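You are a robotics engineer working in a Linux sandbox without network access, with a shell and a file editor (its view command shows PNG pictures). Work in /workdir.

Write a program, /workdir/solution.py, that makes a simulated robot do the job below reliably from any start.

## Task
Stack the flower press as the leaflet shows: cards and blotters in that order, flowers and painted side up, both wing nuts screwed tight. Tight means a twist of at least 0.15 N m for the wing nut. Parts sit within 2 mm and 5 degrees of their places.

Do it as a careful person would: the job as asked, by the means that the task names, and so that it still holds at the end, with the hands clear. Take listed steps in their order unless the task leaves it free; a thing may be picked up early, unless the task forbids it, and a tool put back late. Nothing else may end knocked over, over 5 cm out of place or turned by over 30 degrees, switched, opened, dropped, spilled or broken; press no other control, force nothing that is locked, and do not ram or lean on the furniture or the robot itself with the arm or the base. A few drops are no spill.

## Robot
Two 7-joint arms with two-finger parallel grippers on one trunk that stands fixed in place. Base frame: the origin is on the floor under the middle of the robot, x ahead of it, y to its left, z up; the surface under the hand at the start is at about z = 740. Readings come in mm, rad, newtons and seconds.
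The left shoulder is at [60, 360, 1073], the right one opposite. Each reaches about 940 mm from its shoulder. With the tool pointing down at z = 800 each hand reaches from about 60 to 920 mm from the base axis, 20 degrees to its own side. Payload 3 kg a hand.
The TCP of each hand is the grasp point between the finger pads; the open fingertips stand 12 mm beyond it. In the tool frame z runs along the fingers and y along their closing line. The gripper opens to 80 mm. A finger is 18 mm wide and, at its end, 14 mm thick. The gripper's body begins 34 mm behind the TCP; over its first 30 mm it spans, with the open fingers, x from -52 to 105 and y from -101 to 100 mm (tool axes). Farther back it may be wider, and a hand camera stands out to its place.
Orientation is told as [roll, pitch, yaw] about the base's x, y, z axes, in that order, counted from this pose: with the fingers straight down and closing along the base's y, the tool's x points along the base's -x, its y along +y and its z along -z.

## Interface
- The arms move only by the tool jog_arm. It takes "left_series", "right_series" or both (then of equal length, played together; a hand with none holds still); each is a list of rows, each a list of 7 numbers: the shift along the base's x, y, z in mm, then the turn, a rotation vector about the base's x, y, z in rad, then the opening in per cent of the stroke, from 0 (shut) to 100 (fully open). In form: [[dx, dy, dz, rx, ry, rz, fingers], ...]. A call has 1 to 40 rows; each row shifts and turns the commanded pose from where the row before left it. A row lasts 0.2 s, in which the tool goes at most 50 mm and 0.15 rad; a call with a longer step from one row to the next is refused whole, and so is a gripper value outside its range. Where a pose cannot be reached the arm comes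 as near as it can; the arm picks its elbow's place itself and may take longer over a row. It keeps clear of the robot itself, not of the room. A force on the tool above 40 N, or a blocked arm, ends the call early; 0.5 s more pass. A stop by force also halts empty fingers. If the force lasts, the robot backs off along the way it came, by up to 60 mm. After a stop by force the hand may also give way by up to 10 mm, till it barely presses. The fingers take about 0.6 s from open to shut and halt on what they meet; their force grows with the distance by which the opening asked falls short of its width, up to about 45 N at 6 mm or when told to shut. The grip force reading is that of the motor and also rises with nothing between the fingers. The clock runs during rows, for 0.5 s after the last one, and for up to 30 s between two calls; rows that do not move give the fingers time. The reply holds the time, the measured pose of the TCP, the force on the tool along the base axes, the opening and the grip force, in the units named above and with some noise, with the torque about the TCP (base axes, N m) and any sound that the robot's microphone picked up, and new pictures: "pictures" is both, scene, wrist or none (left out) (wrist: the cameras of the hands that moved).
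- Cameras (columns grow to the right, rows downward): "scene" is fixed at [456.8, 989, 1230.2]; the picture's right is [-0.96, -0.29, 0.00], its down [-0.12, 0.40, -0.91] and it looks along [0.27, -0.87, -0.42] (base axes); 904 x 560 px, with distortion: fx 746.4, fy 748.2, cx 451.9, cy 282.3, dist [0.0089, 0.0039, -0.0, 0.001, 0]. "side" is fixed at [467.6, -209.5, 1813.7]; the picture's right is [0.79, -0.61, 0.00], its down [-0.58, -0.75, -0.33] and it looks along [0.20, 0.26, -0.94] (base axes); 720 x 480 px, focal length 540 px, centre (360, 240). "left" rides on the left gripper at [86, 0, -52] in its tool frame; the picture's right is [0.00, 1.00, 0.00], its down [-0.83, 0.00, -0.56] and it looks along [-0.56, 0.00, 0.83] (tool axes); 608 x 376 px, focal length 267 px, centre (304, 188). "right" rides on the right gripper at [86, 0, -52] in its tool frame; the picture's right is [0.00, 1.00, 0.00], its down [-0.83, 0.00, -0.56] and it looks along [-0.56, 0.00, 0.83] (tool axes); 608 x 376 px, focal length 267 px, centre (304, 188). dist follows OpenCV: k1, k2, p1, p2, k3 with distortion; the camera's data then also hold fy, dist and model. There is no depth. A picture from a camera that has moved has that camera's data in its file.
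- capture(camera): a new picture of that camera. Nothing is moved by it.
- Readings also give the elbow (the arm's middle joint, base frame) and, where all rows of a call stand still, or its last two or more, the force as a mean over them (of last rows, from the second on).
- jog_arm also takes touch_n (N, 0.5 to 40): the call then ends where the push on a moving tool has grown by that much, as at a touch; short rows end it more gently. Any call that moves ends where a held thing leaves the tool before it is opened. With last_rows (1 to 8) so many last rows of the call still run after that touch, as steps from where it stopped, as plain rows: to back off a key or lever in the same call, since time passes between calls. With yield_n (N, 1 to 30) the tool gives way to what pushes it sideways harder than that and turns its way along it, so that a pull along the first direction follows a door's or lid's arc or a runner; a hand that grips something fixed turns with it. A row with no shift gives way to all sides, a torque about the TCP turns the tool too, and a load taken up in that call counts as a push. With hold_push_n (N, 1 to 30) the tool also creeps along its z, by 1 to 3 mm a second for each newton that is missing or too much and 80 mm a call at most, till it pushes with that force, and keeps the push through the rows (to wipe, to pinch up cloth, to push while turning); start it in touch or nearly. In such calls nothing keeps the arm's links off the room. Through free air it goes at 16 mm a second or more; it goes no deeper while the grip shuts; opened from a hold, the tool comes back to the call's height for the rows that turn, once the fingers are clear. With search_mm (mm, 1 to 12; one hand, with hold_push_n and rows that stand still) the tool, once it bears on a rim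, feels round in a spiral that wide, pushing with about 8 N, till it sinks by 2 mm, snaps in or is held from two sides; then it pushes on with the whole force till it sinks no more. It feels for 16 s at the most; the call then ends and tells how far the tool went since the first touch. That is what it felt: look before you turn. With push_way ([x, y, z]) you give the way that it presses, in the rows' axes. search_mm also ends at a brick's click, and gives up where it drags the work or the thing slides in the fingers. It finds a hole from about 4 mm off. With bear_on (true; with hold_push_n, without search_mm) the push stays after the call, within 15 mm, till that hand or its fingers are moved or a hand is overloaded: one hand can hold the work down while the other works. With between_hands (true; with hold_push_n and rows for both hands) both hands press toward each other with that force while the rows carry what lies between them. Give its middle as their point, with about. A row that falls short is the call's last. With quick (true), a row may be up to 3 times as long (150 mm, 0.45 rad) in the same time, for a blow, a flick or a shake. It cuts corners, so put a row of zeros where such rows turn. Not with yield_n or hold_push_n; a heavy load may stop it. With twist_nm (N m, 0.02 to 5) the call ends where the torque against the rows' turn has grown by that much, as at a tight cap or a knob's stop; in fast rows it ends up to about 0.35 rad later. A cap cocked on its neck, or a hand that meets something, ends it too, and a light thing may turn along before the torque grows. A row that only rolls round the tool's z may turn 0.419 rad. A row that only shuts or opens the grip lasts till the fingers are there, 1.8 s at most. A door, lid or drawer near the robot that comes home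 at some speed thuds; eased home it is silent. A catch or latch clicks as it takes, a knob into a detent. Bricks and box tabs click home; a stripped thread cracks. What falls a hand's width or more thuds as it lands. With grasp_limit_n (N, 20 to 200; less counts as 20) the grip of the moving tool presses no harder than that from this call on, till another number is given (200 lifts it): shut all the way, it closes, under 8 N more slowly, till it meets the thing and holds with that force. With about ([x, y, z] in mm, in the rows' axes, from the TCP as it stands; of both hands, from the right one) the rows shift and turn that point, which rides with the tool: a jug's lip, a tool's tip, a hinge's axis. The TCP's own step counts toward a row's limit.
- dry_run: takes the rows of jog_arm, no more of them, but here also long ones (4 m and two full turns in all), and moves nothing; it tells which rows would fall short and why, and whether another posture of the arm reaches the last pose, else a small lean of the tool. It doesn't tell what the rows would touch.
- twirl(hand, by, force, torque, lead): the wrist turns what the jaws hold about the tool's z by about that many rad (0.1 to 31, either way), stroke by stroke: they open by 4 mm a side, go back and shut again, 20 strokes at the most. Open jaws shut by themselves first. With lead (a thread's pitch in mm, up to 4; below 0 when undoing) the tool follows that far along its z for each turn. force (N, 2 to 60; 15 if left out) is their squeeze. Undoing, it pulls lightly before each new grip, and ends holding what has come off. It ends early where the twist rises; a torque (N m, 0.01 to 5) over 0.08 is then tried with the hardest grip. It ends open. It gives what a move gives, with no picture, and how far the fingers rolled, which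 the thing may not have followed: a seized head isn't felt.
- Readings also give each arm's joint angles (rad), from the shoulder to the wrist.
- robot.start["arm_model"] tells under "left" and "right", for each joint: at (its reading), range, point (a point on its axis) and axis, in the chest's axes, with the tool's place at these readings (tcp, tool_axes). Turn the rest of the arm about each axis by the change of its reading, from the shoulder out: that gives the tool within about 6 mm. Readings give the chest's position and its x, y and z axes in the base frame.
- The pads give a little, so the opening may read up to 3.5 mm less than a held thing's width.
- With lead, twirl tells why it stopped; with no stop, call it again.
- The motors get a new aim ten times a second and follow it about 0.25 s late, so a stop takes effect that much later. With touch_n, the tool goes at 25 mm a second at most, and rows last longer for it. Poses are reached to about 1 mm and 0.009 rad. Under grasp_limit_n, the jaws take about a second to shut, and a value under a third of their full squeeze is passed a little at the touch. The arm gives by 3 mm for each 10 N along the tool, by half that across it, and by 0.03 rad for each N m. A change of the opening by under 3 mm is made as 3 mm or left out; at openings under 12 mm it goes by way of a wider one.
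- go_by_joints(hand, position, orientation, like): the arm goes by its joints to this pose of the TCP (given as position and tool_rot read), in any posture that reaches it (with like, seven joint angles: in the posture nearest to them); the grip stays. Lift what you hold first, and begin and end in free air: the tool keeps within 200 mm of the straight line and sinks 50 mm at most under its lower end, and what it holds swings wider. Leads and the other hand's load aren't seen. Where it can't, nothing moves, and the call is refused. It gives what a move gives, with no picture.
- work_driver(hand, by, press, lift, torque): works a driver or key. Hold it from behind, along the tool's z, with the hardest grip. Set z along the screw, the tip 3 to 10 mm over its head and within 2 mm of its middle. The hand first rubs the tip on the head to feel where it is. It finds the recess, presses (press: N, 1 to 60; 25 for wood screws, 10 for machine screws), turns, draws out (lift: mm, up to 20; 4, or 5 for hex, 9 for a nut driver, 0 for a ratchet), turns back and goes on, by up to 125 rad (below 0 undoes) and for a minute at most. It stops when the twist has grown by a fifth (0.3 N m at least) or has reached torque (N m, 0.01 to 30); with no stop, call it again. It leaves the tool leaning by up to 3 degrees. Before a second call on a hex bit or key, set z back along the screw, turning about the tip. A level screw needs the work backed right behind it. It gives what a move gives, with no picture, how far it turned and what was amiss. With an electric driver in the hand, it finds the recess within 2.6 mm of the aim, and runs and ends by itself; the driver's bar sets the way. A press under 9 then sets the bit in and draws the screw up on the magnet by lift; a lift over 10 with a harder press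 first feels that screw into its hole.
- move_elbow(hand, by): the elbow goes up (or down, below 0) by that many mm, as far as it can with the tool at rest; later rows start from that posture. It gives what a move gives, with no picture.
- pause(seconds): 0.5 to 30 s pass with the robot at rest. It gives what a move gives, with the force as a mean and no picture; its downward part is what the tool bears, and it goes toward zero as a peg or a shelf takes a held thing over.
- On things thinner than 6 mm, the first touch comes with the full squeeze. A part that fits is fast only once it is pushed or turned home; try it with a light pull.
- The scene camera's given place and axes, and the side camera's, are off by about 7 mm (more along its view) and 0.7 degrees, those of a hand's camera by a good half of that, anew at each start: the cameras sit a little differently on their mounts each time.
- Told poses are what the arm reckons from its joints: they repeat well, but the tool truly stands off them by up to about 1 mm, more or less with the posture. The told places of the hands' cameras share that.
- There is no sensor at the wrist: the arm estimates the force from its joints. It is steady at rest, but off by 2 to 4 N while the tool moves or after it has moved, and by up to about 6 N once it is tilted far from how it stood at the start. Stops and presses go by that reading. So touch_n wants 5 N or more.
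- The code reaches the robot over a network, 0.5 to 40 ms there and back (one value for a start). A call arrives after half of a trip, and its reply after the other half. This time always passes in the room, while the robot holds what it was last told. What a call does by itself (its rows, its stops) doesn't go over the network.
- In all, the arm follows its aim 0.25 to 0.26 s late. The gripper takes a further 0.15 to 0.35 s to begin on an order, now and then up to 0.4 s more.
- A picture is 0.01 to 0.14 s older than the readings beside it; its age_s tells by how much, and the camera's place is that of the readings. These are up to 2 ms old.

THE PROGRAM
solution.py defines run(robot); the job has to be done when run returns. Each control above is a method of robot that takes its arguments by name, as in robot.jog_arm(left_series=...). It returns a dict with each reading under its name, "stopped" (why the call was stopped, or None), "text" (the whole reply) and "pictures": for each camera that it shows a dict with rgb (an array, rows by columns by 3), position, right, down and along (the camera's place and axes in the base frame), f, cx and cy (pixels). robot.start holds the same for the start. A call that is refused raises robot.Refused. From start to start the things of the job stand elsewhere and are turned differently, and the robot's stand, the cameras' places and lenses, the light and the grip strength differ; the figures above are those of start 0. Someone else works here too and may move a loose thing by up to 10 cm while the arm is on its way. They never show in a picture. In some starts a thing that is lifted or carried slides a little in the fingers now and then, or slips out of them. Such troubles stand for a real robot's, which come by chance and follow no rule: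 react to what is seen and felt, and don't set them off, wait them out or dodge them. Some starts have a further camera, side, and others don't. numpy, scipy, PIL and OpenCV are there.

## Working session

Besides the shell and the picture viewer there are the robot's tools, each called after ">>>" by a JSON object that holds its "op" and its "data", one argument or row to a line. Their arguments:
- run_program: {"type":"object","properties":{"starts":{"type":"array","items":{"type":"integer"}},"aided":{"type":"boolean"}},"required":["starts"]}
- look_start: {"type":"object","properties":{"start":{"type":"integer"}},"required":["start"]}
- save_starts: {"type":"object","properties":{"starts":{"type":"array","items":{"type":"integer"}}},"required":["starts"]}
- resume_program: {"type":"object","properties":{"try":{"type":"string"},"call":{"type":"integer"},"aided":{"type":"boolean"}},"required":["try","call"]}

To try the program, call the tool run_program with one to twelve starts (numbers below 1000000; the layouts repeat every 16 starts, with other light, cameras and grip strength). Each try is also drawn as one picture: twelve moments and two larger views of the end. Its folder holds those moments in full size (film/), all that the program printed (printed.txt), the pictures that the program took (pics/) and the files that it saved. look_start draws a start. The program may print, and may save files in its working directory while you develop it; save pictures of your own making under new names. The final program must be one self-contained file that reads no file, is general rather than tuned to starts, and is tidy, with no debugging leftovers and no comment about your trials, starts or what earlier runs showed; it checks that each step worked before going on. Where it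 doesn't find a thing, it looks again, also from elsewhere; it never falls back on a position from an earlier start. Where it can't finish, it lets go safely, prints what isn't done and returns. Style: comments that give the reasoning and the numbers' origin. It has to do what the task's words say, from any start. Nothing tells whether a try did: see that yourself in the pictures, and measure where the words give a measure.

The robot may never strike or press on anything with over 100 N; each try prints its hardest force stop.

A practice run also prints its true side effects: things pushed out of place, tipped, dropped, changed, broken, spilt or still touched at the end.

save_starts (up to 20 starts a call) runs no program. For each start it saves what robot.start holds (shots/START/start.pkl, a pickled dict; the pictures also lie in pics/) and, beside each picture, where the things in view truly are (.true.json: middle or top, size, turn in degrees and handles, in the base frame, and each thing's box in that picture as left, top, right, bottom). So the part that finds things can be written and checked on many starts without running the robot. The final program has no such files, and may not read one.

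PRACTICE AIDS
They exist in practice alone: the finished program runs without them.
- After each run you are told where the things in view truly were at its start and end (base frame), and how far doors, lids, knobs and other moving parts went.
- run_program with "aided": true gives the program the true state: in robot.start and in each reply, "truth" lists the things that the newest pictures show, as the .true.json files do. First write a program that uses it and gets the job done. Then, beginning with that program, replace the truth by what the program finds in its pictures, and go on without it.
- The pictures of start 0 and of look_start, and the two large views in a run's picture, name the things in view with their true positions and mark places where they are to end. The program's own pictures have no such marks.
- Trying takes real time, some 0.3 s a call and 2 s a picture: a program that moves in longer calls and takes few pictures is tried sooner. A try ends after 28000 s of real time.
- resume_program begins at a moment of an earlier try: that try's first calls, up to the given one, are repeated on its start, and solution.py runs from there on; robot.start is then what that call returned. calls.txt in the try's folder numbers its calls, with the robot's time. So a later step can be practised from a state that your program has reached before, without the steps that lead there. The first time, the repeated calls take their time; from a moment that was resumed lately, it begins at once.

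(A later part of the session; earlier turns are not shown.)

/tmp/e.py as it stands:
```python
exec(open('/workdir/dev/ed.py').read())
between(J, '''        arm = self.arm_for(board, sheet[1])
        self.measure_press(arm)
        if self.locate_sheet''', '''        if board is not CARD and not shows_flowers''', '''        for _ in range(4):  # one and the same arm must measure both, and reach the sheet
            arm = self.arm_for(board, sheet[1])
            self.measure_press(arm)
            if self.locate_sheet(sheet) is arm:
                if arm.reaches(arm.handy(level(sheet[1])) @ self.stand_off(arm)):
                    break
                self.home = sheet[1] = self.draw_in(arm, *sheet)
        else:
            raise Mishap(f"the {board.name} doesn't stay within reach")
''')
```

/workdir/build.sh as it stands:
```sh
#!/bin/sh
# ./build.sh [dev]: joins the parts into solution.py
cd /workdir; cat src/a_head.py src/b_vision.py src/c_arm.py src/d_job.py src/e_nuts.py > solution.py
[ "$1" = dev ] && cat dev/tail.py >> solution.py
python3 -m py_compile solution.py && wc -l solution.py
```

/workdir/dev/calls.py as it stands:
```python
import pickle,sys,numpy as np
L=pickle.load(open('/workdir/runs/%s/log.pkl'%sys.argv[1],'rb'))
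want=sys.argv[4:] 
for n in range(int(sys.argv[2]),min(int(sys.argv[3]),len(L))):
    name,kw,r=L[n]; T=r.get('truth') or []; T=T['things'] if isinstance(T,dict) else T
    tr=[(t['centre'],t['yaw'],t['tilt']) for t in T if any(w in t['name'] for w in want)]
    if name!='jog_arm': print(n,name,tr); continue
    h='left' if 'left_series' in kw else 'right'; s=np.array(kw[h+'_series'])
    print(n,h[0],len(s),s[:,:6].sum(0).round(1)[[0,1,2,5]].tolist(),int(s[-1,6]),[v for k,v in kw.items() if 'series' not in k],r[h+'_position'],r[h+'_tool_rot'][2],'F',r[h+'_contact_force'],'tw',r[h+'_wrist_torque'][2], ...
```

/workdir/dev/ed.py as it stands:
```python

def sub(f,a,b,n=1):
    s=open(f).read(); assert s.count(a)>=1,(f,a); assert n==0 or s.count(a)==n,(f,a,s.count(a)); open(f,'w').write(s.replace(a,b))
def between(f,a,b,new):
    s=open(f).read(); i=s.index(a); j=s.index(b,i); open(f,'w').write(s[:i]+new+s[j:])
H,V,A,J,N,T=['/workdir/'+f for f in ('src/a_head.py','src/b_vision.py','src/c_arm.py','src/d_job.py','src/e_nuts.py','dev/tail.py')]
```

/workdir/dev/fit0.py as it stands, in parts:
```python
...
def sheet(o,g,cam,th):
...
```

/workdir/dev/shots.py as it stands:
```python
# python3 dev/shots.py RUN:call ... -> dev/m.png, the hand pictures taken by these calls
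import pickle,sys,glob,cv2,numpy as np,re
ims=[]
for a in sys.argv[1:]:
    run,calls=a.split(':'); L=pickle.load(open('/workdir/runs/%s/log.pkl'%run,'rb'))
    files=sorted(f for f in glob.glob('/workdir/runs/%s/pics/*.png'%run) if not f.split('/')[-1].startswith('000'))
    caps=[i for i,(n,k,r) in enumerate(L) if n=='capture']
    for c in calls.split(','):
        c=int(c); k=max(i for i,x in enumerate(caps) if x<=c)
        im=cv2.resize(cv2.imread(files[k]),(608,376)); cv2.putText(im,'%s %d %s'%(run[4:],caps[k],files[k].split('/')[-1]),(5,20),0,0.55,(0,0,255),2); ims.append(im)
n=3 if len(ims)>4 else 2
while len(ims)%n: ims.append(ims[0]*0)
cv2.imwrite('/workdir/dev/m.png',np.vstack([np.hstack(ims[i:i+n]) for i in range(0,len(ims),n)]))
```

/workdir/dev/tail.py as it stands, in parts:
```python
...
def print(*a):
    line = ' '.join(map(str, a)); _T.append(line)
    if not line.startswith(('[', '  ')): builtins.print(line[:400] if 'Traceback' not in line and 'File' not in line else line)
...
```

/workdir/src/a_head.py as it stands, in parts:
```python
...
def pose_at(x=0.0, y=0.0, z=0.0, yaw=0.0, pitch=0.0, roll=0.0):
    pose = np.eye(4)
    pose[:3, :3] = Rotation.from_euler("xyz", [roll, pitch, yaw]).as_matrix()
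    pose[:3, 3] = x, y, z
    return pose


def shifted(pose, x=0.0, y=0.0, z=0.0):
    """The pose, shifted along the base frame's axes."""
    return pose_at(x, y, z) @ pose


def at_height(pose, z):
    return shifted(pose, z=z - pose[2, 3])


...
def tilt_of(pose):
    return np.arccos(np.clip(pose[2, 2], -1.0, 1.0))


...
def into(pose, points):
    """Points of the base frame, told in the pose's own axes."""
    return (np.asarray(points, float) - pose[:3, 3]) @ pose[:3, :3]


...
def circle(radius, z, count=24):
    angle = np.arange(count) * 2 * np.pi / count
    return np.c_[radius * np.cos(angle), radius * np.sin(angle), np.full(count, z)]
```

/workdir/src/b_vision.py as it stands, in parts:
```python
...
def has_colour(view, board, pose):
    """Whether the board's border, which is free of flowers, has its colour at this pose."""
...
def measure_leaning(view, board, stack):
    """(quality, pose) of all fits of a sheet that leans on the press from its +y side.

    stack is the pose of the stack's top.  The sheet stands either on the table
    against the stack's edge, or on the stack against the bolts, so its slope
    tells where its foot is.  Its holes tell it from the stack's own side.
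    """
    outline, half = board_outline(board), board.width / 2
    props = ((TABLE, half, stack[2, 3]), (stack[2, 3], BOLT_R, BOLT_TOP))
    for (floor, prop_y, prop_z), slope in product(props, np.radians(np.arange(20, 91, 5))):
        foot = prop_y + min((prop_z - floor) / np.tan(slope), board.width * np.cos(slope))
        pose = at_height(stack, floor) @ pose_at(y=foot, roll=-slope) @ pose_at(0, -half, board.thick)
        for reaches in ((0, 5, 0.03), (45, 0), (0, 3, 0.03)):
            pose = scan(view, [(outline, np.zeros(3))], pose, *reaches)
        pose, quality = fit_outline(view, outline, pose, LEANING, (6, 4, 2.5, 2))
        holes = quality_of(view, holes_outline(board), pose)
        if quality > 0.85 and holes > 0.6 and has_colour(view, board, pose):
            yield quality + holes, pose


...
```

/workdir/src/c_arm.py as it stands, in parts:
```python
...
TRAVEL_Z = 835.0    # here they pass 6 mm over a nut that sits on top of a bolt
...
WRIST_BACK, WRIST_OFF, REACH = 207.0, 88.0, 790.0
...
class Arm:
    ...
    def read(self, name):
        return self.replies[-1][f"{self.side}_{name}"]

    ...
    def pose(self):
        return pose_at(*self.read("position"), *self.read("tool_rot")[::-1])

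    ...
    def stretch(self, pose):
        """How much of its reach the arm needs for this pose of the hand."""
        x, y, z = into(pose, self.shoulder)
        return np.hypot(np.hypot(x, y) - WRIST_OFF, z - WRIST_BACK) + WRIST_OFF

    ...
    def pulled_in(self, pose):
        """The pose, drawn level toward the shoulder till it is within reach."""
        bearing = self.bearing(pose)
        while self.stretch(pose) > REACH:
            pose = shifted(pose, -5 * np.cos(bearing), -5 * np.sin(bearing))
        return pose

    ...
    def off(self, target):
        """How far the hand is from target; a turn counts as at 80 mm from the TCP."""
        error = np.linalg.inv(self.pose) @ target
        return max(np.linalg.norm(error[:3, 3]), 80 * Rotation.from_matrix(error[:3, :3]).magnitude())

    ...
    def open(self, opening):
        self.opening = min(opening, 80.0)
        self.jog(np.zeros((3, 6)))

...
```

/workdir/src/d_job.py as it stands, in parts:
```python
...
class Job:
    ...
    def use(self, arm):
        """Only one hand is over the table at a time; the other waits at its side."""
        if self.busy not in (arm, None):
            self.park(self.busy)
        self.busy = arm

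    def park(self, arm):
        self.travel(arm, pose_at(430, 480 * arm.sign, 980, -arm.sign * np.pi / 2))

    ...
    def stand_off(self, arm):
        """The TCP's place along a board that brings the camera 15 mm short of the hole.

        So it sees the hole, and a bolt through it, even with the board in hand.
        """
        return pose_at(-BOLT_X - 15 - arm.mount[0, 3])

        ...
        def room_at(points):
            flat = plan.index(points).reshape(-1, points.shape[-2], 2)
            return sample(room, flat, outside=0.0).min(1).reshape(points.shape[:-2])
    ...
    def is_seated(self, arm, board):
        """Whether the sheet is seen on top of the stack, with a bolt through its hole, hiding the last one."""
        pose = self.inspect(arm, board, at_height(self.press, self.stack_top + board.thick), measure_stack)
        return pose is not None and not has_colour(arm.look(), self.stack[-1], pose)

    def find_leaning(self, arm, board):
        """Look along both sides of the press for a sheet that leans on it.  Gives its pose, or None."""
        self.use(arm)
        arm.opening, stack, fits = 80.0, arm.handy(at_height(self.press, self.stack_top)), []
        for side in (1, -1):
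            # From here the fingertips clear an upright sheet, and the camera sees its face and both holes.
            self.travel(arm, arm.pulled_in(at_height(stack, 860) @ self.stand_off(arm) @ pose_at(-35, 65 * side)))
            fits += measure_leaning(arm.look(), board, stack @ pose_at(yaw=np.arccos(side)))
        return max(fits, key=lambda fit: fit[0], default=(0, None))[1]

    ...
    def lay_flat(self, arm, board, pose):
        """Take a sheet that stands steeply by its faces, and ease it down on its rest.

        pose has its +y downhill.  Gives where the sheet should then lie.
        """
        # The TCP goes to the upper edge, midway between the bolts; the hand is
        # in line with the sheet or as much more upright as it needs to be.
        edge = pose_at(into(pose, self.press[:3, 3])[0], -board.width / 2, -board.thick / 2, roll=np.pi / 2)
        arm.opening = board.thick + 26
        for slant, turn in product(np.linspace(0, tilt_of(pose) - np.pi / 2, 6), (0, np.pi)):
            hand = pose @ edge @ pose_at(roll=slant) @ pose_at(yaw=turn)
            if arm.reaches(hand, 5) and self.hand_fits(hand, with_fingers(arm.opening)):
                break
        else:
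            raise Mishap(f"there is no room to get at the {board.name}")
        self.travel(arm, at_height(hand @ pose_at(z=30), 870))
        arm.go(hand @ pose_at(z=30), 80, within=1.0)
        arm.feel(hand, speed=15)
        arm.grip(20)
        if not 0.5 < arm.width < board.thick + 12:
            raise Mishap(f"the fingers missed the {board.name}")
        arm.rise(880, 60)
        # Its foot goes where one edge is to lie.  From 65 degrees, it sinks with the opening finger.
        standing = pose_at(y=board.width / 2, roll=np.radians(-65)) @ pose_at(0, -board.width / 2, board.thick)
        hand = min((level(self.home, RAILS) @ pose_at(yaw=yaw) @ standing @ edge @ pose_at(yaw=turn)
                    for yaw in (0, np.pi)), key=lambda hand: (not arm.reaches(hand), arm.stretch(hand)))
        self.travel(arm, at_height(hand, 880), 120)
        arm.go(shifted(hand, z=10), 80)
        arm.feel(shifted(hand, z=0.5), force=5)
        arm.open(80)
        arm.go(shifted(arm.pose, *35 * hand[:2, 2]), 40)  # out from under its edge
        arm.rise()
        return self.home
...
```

```bash
cd /workdir && cat >> /tmp/e.py <<'E'
between(J, '''    def use(self, arm):''', '''        low = min(target[2, 3], TRAVEL_Z)''', '''    def other_than(self, arm):
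        return self.left if arm is self.right else self.right

    def travel(self, arm, target, speed=220.0, within=3.0):
        """Bring a hand to a pose over the table.  Only one is there at a time; the other waits at its side."""
        other = self.other_than(arm)
        if other.off(other.parking) > 30:
            self.go_clear(other, other.parking)
        self.busy = arm
        self.go_clear(arm, target, speed, within)

    def go_clear(self, arm, target, speed=220.0, within=3.0):
        """Go to a pose without meeting the parts' tops or the leaflet."""
''')
sub(J, '''                self.use(arm)
                self.park(arm)
''', '''                self.travel(arm, arm.parking)
''')
sub(J, '''        self.park(self.right)
''', '')
sub(J, '''        self.use(arm)
''', '', 0)
sub(N, '''        self.use(arm)
''', '', 0)
sub(J, '''            self.park(other)
''', '')
sub(J, '''        self.use(other)
''', '')
sub(J, "other, opening = self.left if arm is self.right else self.right, board.width + 14", "other, opening = self.other_than(arm), board.width + 14")
sub(A, '''        self.opening = self.width  # as last''', '''        self.parking = pose_at(430, 480 * self.sign, 980, -self.sign * np.pi / 2)
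        self.opening = self.width  # as last''')
between(J, '''            """In mm: the room round the sheet afterward''', '''        way = max(circle(50, 0), key=merit)''', '''            """In mm: the room afterward and the way downhill, less what it runs into and any lack of reach."""
            blocked = np.mean([room_at(rim + share * way) == 0 for share in (0.25, 0.5, 0.75, 1)])
            return (np.minimum(room_at(rim + way), 25).mean() + way @ pose[:3, 2] - 100 * blocked
                    - max(arm.stretch(shifted(flat, *way)) + 15 - REACH, 0))

''')
E
python3 /tmp/e.py && ./build.sh && grep -n "self.use\|self.park(" src/*.py dev/x*.py dev/tail.py | head; sed -n 68,108p src/d_job.py; awk 'length>110{print FILENAME": "FNR": "length}' src/*.py
```

```text
1898 solution.py
        raise Trouble(f"could not {what}")

    # ---- moving about

    def other_than(self, arm):
        return self.left if arm is self.right else self.right

    def travel(self, arm, target, speed=220.0, within=3.0):
        """Bring a hand to a pose over the table.  Only one is there at a time; the other waits at its side."""
        other = self.other_than(arm)
        if other.off(other.parking) > 30:
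            self.go_clear(other, other.parking)
        self.busy = arm
        self.go_clear(arm, target, speed, within)

    def go_clear(self, arm, target, speed=220.0, within=3.0):
        """Go to a pose without meeting the parts' tops or the leaflet."""
        low = min(target[2, 3], TRAVEL_Z)
        arm.rise(low)
        # A hand turning with a sheet in it sweeps 150 mm; sideways moves keep that much room.
        if self.leaflet is not None and arm.off(target) > 40:
            for pose in (arm.pose, target):
                over = into(self.leaflet, pose[:3, 3])[0] + 150 - (pose[2, 3] - TABLE) * LEAFLET_LEAN
                if over > 15:
                    arm.go(shifted(pose, *-over * self.leaflet[:2, 0]), speed, within=10)
        arm.go(target, speed, within)

    def let_go(self):
        """After a mishap: set down what may still be held, open and get clear."""
        arm = self.busy
        if arm.opening == 0:
            if arm.width > 5 and arm.pose[2, 3] > TABLE + 30:
                arm.feel(at_height(arm.pose, TABLE + 18), speed=20)
            arm.open(arm.width + 14)
        arm.rise()

    def ease_arms(self):
        """An elbow may sink and wander round till the first joint is at its end, 2.86 rad."""
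        for arm in self.arms:
            if abs(arm.read("joint angles")[0]) > 2:
                self.travel(arm, arm.parking)
src/d_job.py: 76: 111
src/d_job.py: 450: 111
src/d_job.py: 459: 114
src/d_job.py: 504: 111
src/d_job.py: 551: 111
```

```bash
cd /workdir && python3 - <<'E'
import pickle
L=pickle.load(open('runs/058_start2/log.pkl','rb'))
print([(n,l[2]['stopped']) for n,l in enumerate(L) if l[2].get('stopped') and '40' in l[2]['stopped']])
E
grep -A32 "DROP 275" runs/058_start9/trace.txt | cut -c1-150; echo; grep -A22 "DROP 375" runs/058_start5/trace.txt | cut -c1-150;  grep -h "lay_flat" runs/058*/trace.txt
```

```text
[(295, 'stopped in row 12 (left hand): the force on the tool passed its limit at 40 N (the readings are from after the stop); the commanded pose is now the measured one')]
DROP 275 6 daisy d17 at [1.0, 37.0] z761 yaw 0 tilt 47
Trying again to lay the daisy blotter: slip.
[279 t423] measure_stack right daisy blotter None
[283 t428] find_leaning (611.0,178.2,763.1 y20.1 t47.5) [ -0.  38. -34.]
[290 t448] drag_clear (567.7,203.2,743.0 y20.1 t0.0)
[294 t457] find_leaning (602.4,196.7,748.9 y20.0 t13.6) [ -2.  58. -48.]
[296 t461] measure_board daisy blotter (602.8,196.9,748.0 y20.0 t12.1)
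[298 t462] measure_board daisy blotter (602.6,196.7,748.1 y19.8 t12.4)
[298 t462] free_grips []
[305 t479] drag_clear (554.3,209.7,743.0 y19.8 t0.0)
[307 t485] measure_board daisy blotter None
[312 t496] measure_board daisy blotter (599.8,199.3,743.9 y20.5 t0.4)
[312 t496] free_grips []
[319 t510] drag_clear (551.5,212.2,743.0 y20.5 t0.0)
[322 t519] measure_board daisy blotter (568.2,208.3,742.2 y19.9 t0.3)
[324 t520] measure_board daisy blotter (567.8,208.4,742.3 y20.0 t0.4)
[324 t520] free_grips []
[331 t534] drag_clear (519.5,221.3,743.0 y20.0 t0.0)
[333 t536] measure_board daisy blotter (545.0,216.8,742.2 y18.8 t0.3)
[335 t537] measure_board daisy blotter (544.9,216.6,742.3 y18.7 t0.3)
[335 t537] free_grips []
[342 t551] drag_clear (501.6,191.6,743.0 y18.7 t0.0)
Trying again to lay the daisy blotter: the daisy blotter can't be got at.
[345 t555] measure_board daisy blotter (520.5,204.6,742.4 y18.8 t0.3)
[347 t556] measure_board daisy blotter (520.3,204.3,742.6 y18.9 t0.3)
[347 t556] free_grips [-80]
Trying again to lay the daisy blotter: it slipped out of the fingers.
[355 t566] measure_board daisy blotter (516.6,207.1,742.7 y17.1 t0.2)
[355 t566] free_grips [-80]
[369 t589] measure_stack right card (617.1,144.1,769.6 y20.1 t0.0)
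[371 t590] measure_stack right card (617.1,144.1,769.6 y20.2 t0.0)
[373 t593] measure_board daisy blotter (612.4,-157.6,756.6 y89.9 t0.0)
[374 t593] shows_flowers True

DROP 375 7 card d-2 at [-0.0, 2.0] z799 yaw 4 tilt 0
Trying again to lay the card: slip.
[379 t580] measure_stack left card None
[383 t585] find_leaning (595.4,94.3,764.1 y81.9 t102.8) [-44.  30. -33.]
Trying again to lay the card: the fingers missed the card.
[391 t608] measure_stack left card None
[395 t612] find_leaning (594.7,93.7,767.6 y83.0 t102.6) [-45.  31. -29.]
Trying again to lay the card: the fingers missed the card.
[403 t635] measure_stack left card None
[407 t640] find_leaning (626.1,135.2,796.7 y84.5 t52.8) [-0.  4. -0.]
[418 t671] lay_flat (790.0,478.0,758.0 y90.0 t0.0)
[420 t673] measure_board card (790.4,477.4,758.2 y-90.5 t0.2)
[420 t673] free_grips [-10, 40, -45, 80, -80]
[422 t676] measure_stack left daisy blotter (629.9,135.1,772.4 y-95.7 t0.0)
[424 t679] measure_board card (790.3,477.5,758.1 y-90.6 t0.1)
[431 t690] measure_held (9.5,0.1,-3.6 y-0.3 t0.6) was (9.4,-0.0,-3.4 y-0.3 t0.1)
[439 t699] measure_stack left card (630.4,135.2,776.4 y-95.3 t0.0)
[440 t699] STEP lay the top board
[443 t706] measure_stack right card (629.8,135.2,776.4 y84.2 t0.0)
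[445 t709] measure_board top board (867.2,-122.9,764.8 y80.1 t0.4)
[454 t724] draw_in (783.5,-108.3,764.8 y80.1 t0.0)
[456 t726] measure_board top board (783.8,-106.2,764.1 y79.8 t0.2)
[457 t726] shows_flowers True
[182 t269] lay_flat (679.0,262.0,758.0 y84.0 t0.0)
[186 t280] lay_flat (685.0,394.0,758.0 y96.0 t0.0)
[418 t671] lay_flat (790.0,478.0,758.0 y90.0 t0.0)
[422 t672] lay_flat (784.0,349.0,758.0 y87.0 t0.0)
```

```bash
cd /workdir && python3 dev/calls.py 058_start2 284 303 | cut -c1-190; grep -A16 "DROP 275" runs/058_start2/trace.txt | cut -c1-150; python3 dev/shots.py 058_start5:381,383 058_start2:286,288
```

```text
284 l 4 [11.2, 95.1, -25.2, -0.1] 85 [] [659.4, 100.9, 834.8] 0.12 F [-0.5, 0.0, 0.0] tw -0.02 w 67.0  
285 capture []
286 l 6 [-62.1, 0.1, 165.2, -0.1] 100 [] [596.9, 100.7, 999.9] -0.004 F [-1.0, -0.1, -1.3] tw -0.01 w 79.9  
287 capture []
288 l 6 [55.7, 49.0, -164.9, 0.2] 85 [] [653.0, 149.8, 834.4] 0.16 F [1.3, 1.3, -1.8] tw -0.16 w 67.0  
289 capture []
290 l 6 [-80.2, 2.6, 195.6, -0.2] 100 [] [572.9, 152.7, 1030.4] 0.002 F [0.7, 0.1, 0.4] tw -0.06 w 79.9  
291 capture []
292 l 6 [89.9, -0.2, -195.4, -0.6] 0 [] [662.6, 152.7, 834.7] -0.599 F [-0.7, 0.4, -0.3] tw -0.22 w 44.9  
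293 l 5 [0.2, -0.2, -61.2, 0.0] 0 [] [662.1, 151.4, 773.6] -0.592 F [-0.1, 1.1, -1.2] tw -0.07 w 4.0  
294 l 9 [0.7, 1.1, -19.6, -0.0] 0 [6.0] [664.0, 152.5, 756.5] -0.592 F [-1.8, 0.2, 3.0] tw -0.14 w 0.0  
295 l 20 [43.3, 25.0, 0.0, 0.0] 0 [6] [686.9, 163.7, 756.3] -0.59 F [0.7, 0.0, -0.5] tw 0.0 w 0.0 stopped in row 12  
296 l 5 [0.0, 0.0, 78.7, 0.0] 0 [] [686.4, 163.7, 834.9] -0.59 F [1.2, 0.9, -0.5] tw -0.07 w 0.0  
297 l 7 [12.0, 12.6, 0.1, 0.7] 85 [] [698.4, 176.4, 834.7] 0.14 F [0.5, 0.4, 1.1] tw -0.06 w 68.0  
298 capture []
299 l 2 [-20.4, -14.1, 0.3, 0.0] 85 [] [678.2, 162.0, 835.2] 0.147 F [-1.1, -1.2, -0.5] tw -0.06 w 68.0  
300 capture []
301 l 4 [0.6, 0.5, -59.0, -0.0] 85 [] [678.5, 162.7, 776.4] 0.138 F [0.0, 0.5, -0.6] tw 0.0 w 68.0  
302 l 7 [0.3, -0.2, -24.2, 0.0] 85 [6.0] [679.2, 163.5, 753.2] 0.14 F [-1.0, 0.9, 3.3] tw -0.06 w 67.7  
DROP 275 7 card d25 at [-0.0, 76.0] z742 yaw -3 tilt 180
Trying again to lay the card: slip.
[279 t406] measure_stack left card None
[283 t411] find_leaning False
[285 t415] measure_board card None
[289 t420] measure_board card (662.8,152.4,743.5 y8.1 t0.2)
[289 t420] free_grips []
[296 t432] drag_clear (706.1,177.4,744.0 y8.1 t0.0)
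[298 t434] measure_board card (685.7,163.4,746.3 y8.3 t1.0)
[300 t435] measure_board card (686.5,163.6,743.9 y8.0 t0.0)
[300 t435] free_grips [-8, -45]
[313 t456] measure_stack left daisy blotter (677.7,77.5,772.4 y10.9 t0.0)
[316 t460] measure_board card (768.5,402.4,757.9 y-81.0 t0.1)
[324 t473] measure_held (14.4,-0.0,-3.4 y0.1 t0.6) was (7.9,-0.0,-3.6 y0.0 t0.3)
[334 t482] measure_held (7.9,-0.1,-3.4 y0.1 t0.6) was (14.4,-0.0,-3.4 y0.1 t0.6)
[343 t491] measure_stack left card (677.7,77.6,776.4 y10.8 t0.0)
[344 t491] STEP lay the top board
```

View /workdir/dev/m.png

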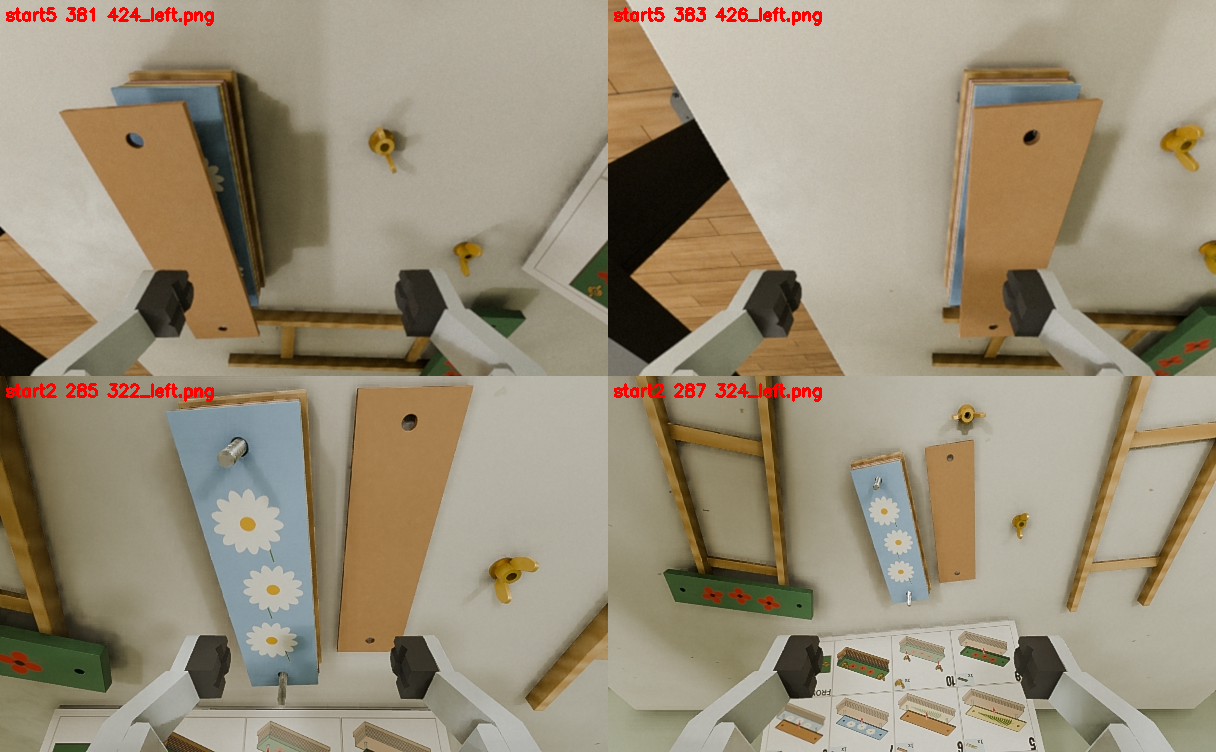

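```bash
cd /workdir && cat > /tmp/e.py <<'E'
exec(open('/workdir/dev/ed.py').read())
sub(V, '''        if quality > 0.85 and holes > 0.6 and has_colour(view, board, pose):
            yield''', '''        # A fit that leaves its slope no longer rests on anything; it is another view of a level sheet.
        if quality > 0.85 and holes > 0.6 and abs(tilt_of(pose) - slope) < 0.1 and has_colour(view, board, pose):
            yield''')
sub(V, '''        # A fit that leaves its slope no longer rests on anything; it is another view of a level sheet.
        if quality > 0.85 and holes > 0.6 and abs(tilt_of(pose) - slope) < 0.1 and has_colour(view, board, pose):
''', '''        propped = abs(tilt_of(pose) - slope) < 0.1  # else it is a level sheet, seen from the side
        if quality > 0.85 and holes > 0.6 and propped and has_colour(view, board, pose):
''')
sub(J, '"""Bring a hand to a pose over the table.  Only one is there at a time; the other waits at its side."""', '"""Bring a hand to a pose over the table; the other one waits at its side meanwhile."""')
sub(J, '"""Whether the sheet is seen on top of the stack, with a bolt through its hole, hiding the last one."""', '"""Whether the sheet is seen on the stack, with a bolt through its hole, hiding the last one."""')
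sub(J, '''            self.travel(arm, arm.pulled_in(at_height(stack, 860) @ self.stand_off(arm) @ pose_at(-35, 65 * side)))
''', '''            hand = at_height(stack, 860) @ self.stand_off(arm) @ pose_at(-35, 65 * side)
            self.travel(arm, arm.pulled_in(hand))
''')
sub(J, '"""In mm: the room afterward and the way downhill, less what it runs into and any lack of reach."""', '"""In mm: the room afterward and the way downhill, less for things met or a lack of reach."""')
sub(J, '''        standing = pose_at(y=board.width / 2, roll=np.radians(-65)) @ pose_at(0, -board.width / 2, board.thick)
''', '''        standing = pose_at(y=half, roll=np.radians(-65)) @ pose_at(0, -half, board.thick)
''')
sub(J, '''        edge = pose_at(into(pose, self.press[:3, 3])[0], -board.width / 2, -board.thick / 2, roll=np.pi / 2)
''', '''        half = board.width / 2
        edge = pose_at(into(pose, self.press[:3, 3])[0], -half, -board.thick / 2, roll=np.pi / 2)
''')
E
python3 /tmp/e.py && ./build.sh && awk 'length>110{print FILENAME": "FNR": "length}' src/*.py; ls dev; python3 - <<'E'
import pickle,glob
for f in glob.glob('/workdir/runs/*/drops.pkl'): print(f, len(pickle.load(open(f,'rb'))))
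E
```

```text
1901 solution.py
base.py
calls.py
col.py
e1.py
e2.py
e3.py
e4.py
e5.py
e6.py
e7.py
e8.py
ed.py
events.py
fing.png
fit0.py
jv.py
links.py
m.png
mk.py
mont.py
mounts.pkl
nutlib.py
o.png
off.py
plain.py
rp.py
shots.py
solution_044.py
solution_052.py
t_border.py
t_cal.py
t_cal2.py
t_coarse.py
t_col2.py
t_dark.py
t_dark2.py
t_face.py
t_fall.py
t_fine.py
t_flare.py
t_geo.py
t_held.py
t_ik.py
t_leaf.py
t_lean.py
t_lying.py
t_moved.py
t_nut.py
t_nut2.py
t_perch.py
t_rake.py
t_rake2.py
t_room.py
t_stack.py
t_stack2.py
t_stack3.py
t_stock.py
t_table.py
t_tight.py
t_tone.py
tail.py
v1.py
wood.pkl
x1.py
x10.py
x2.py
x3.py
x4.py
x5.py
x6.py
x7.py
x8.py
x9.py
/workdir/runs/053_start5/drops.pkl 2
/workdir/runs/053_start3/drops.pkl 1
/workdir/runs/053_start7/drops.pkl 1
/workdir/runs/053_start6/drops.pkl 1
/workdir/runs/053_start0/drops.pkl 1
/workdir/runs/053_start9/drops.pkl 1
/workdir/runs/053_start2/drops.pkl 4
/workdir/runs/053_start1/drops.pkl 1
```

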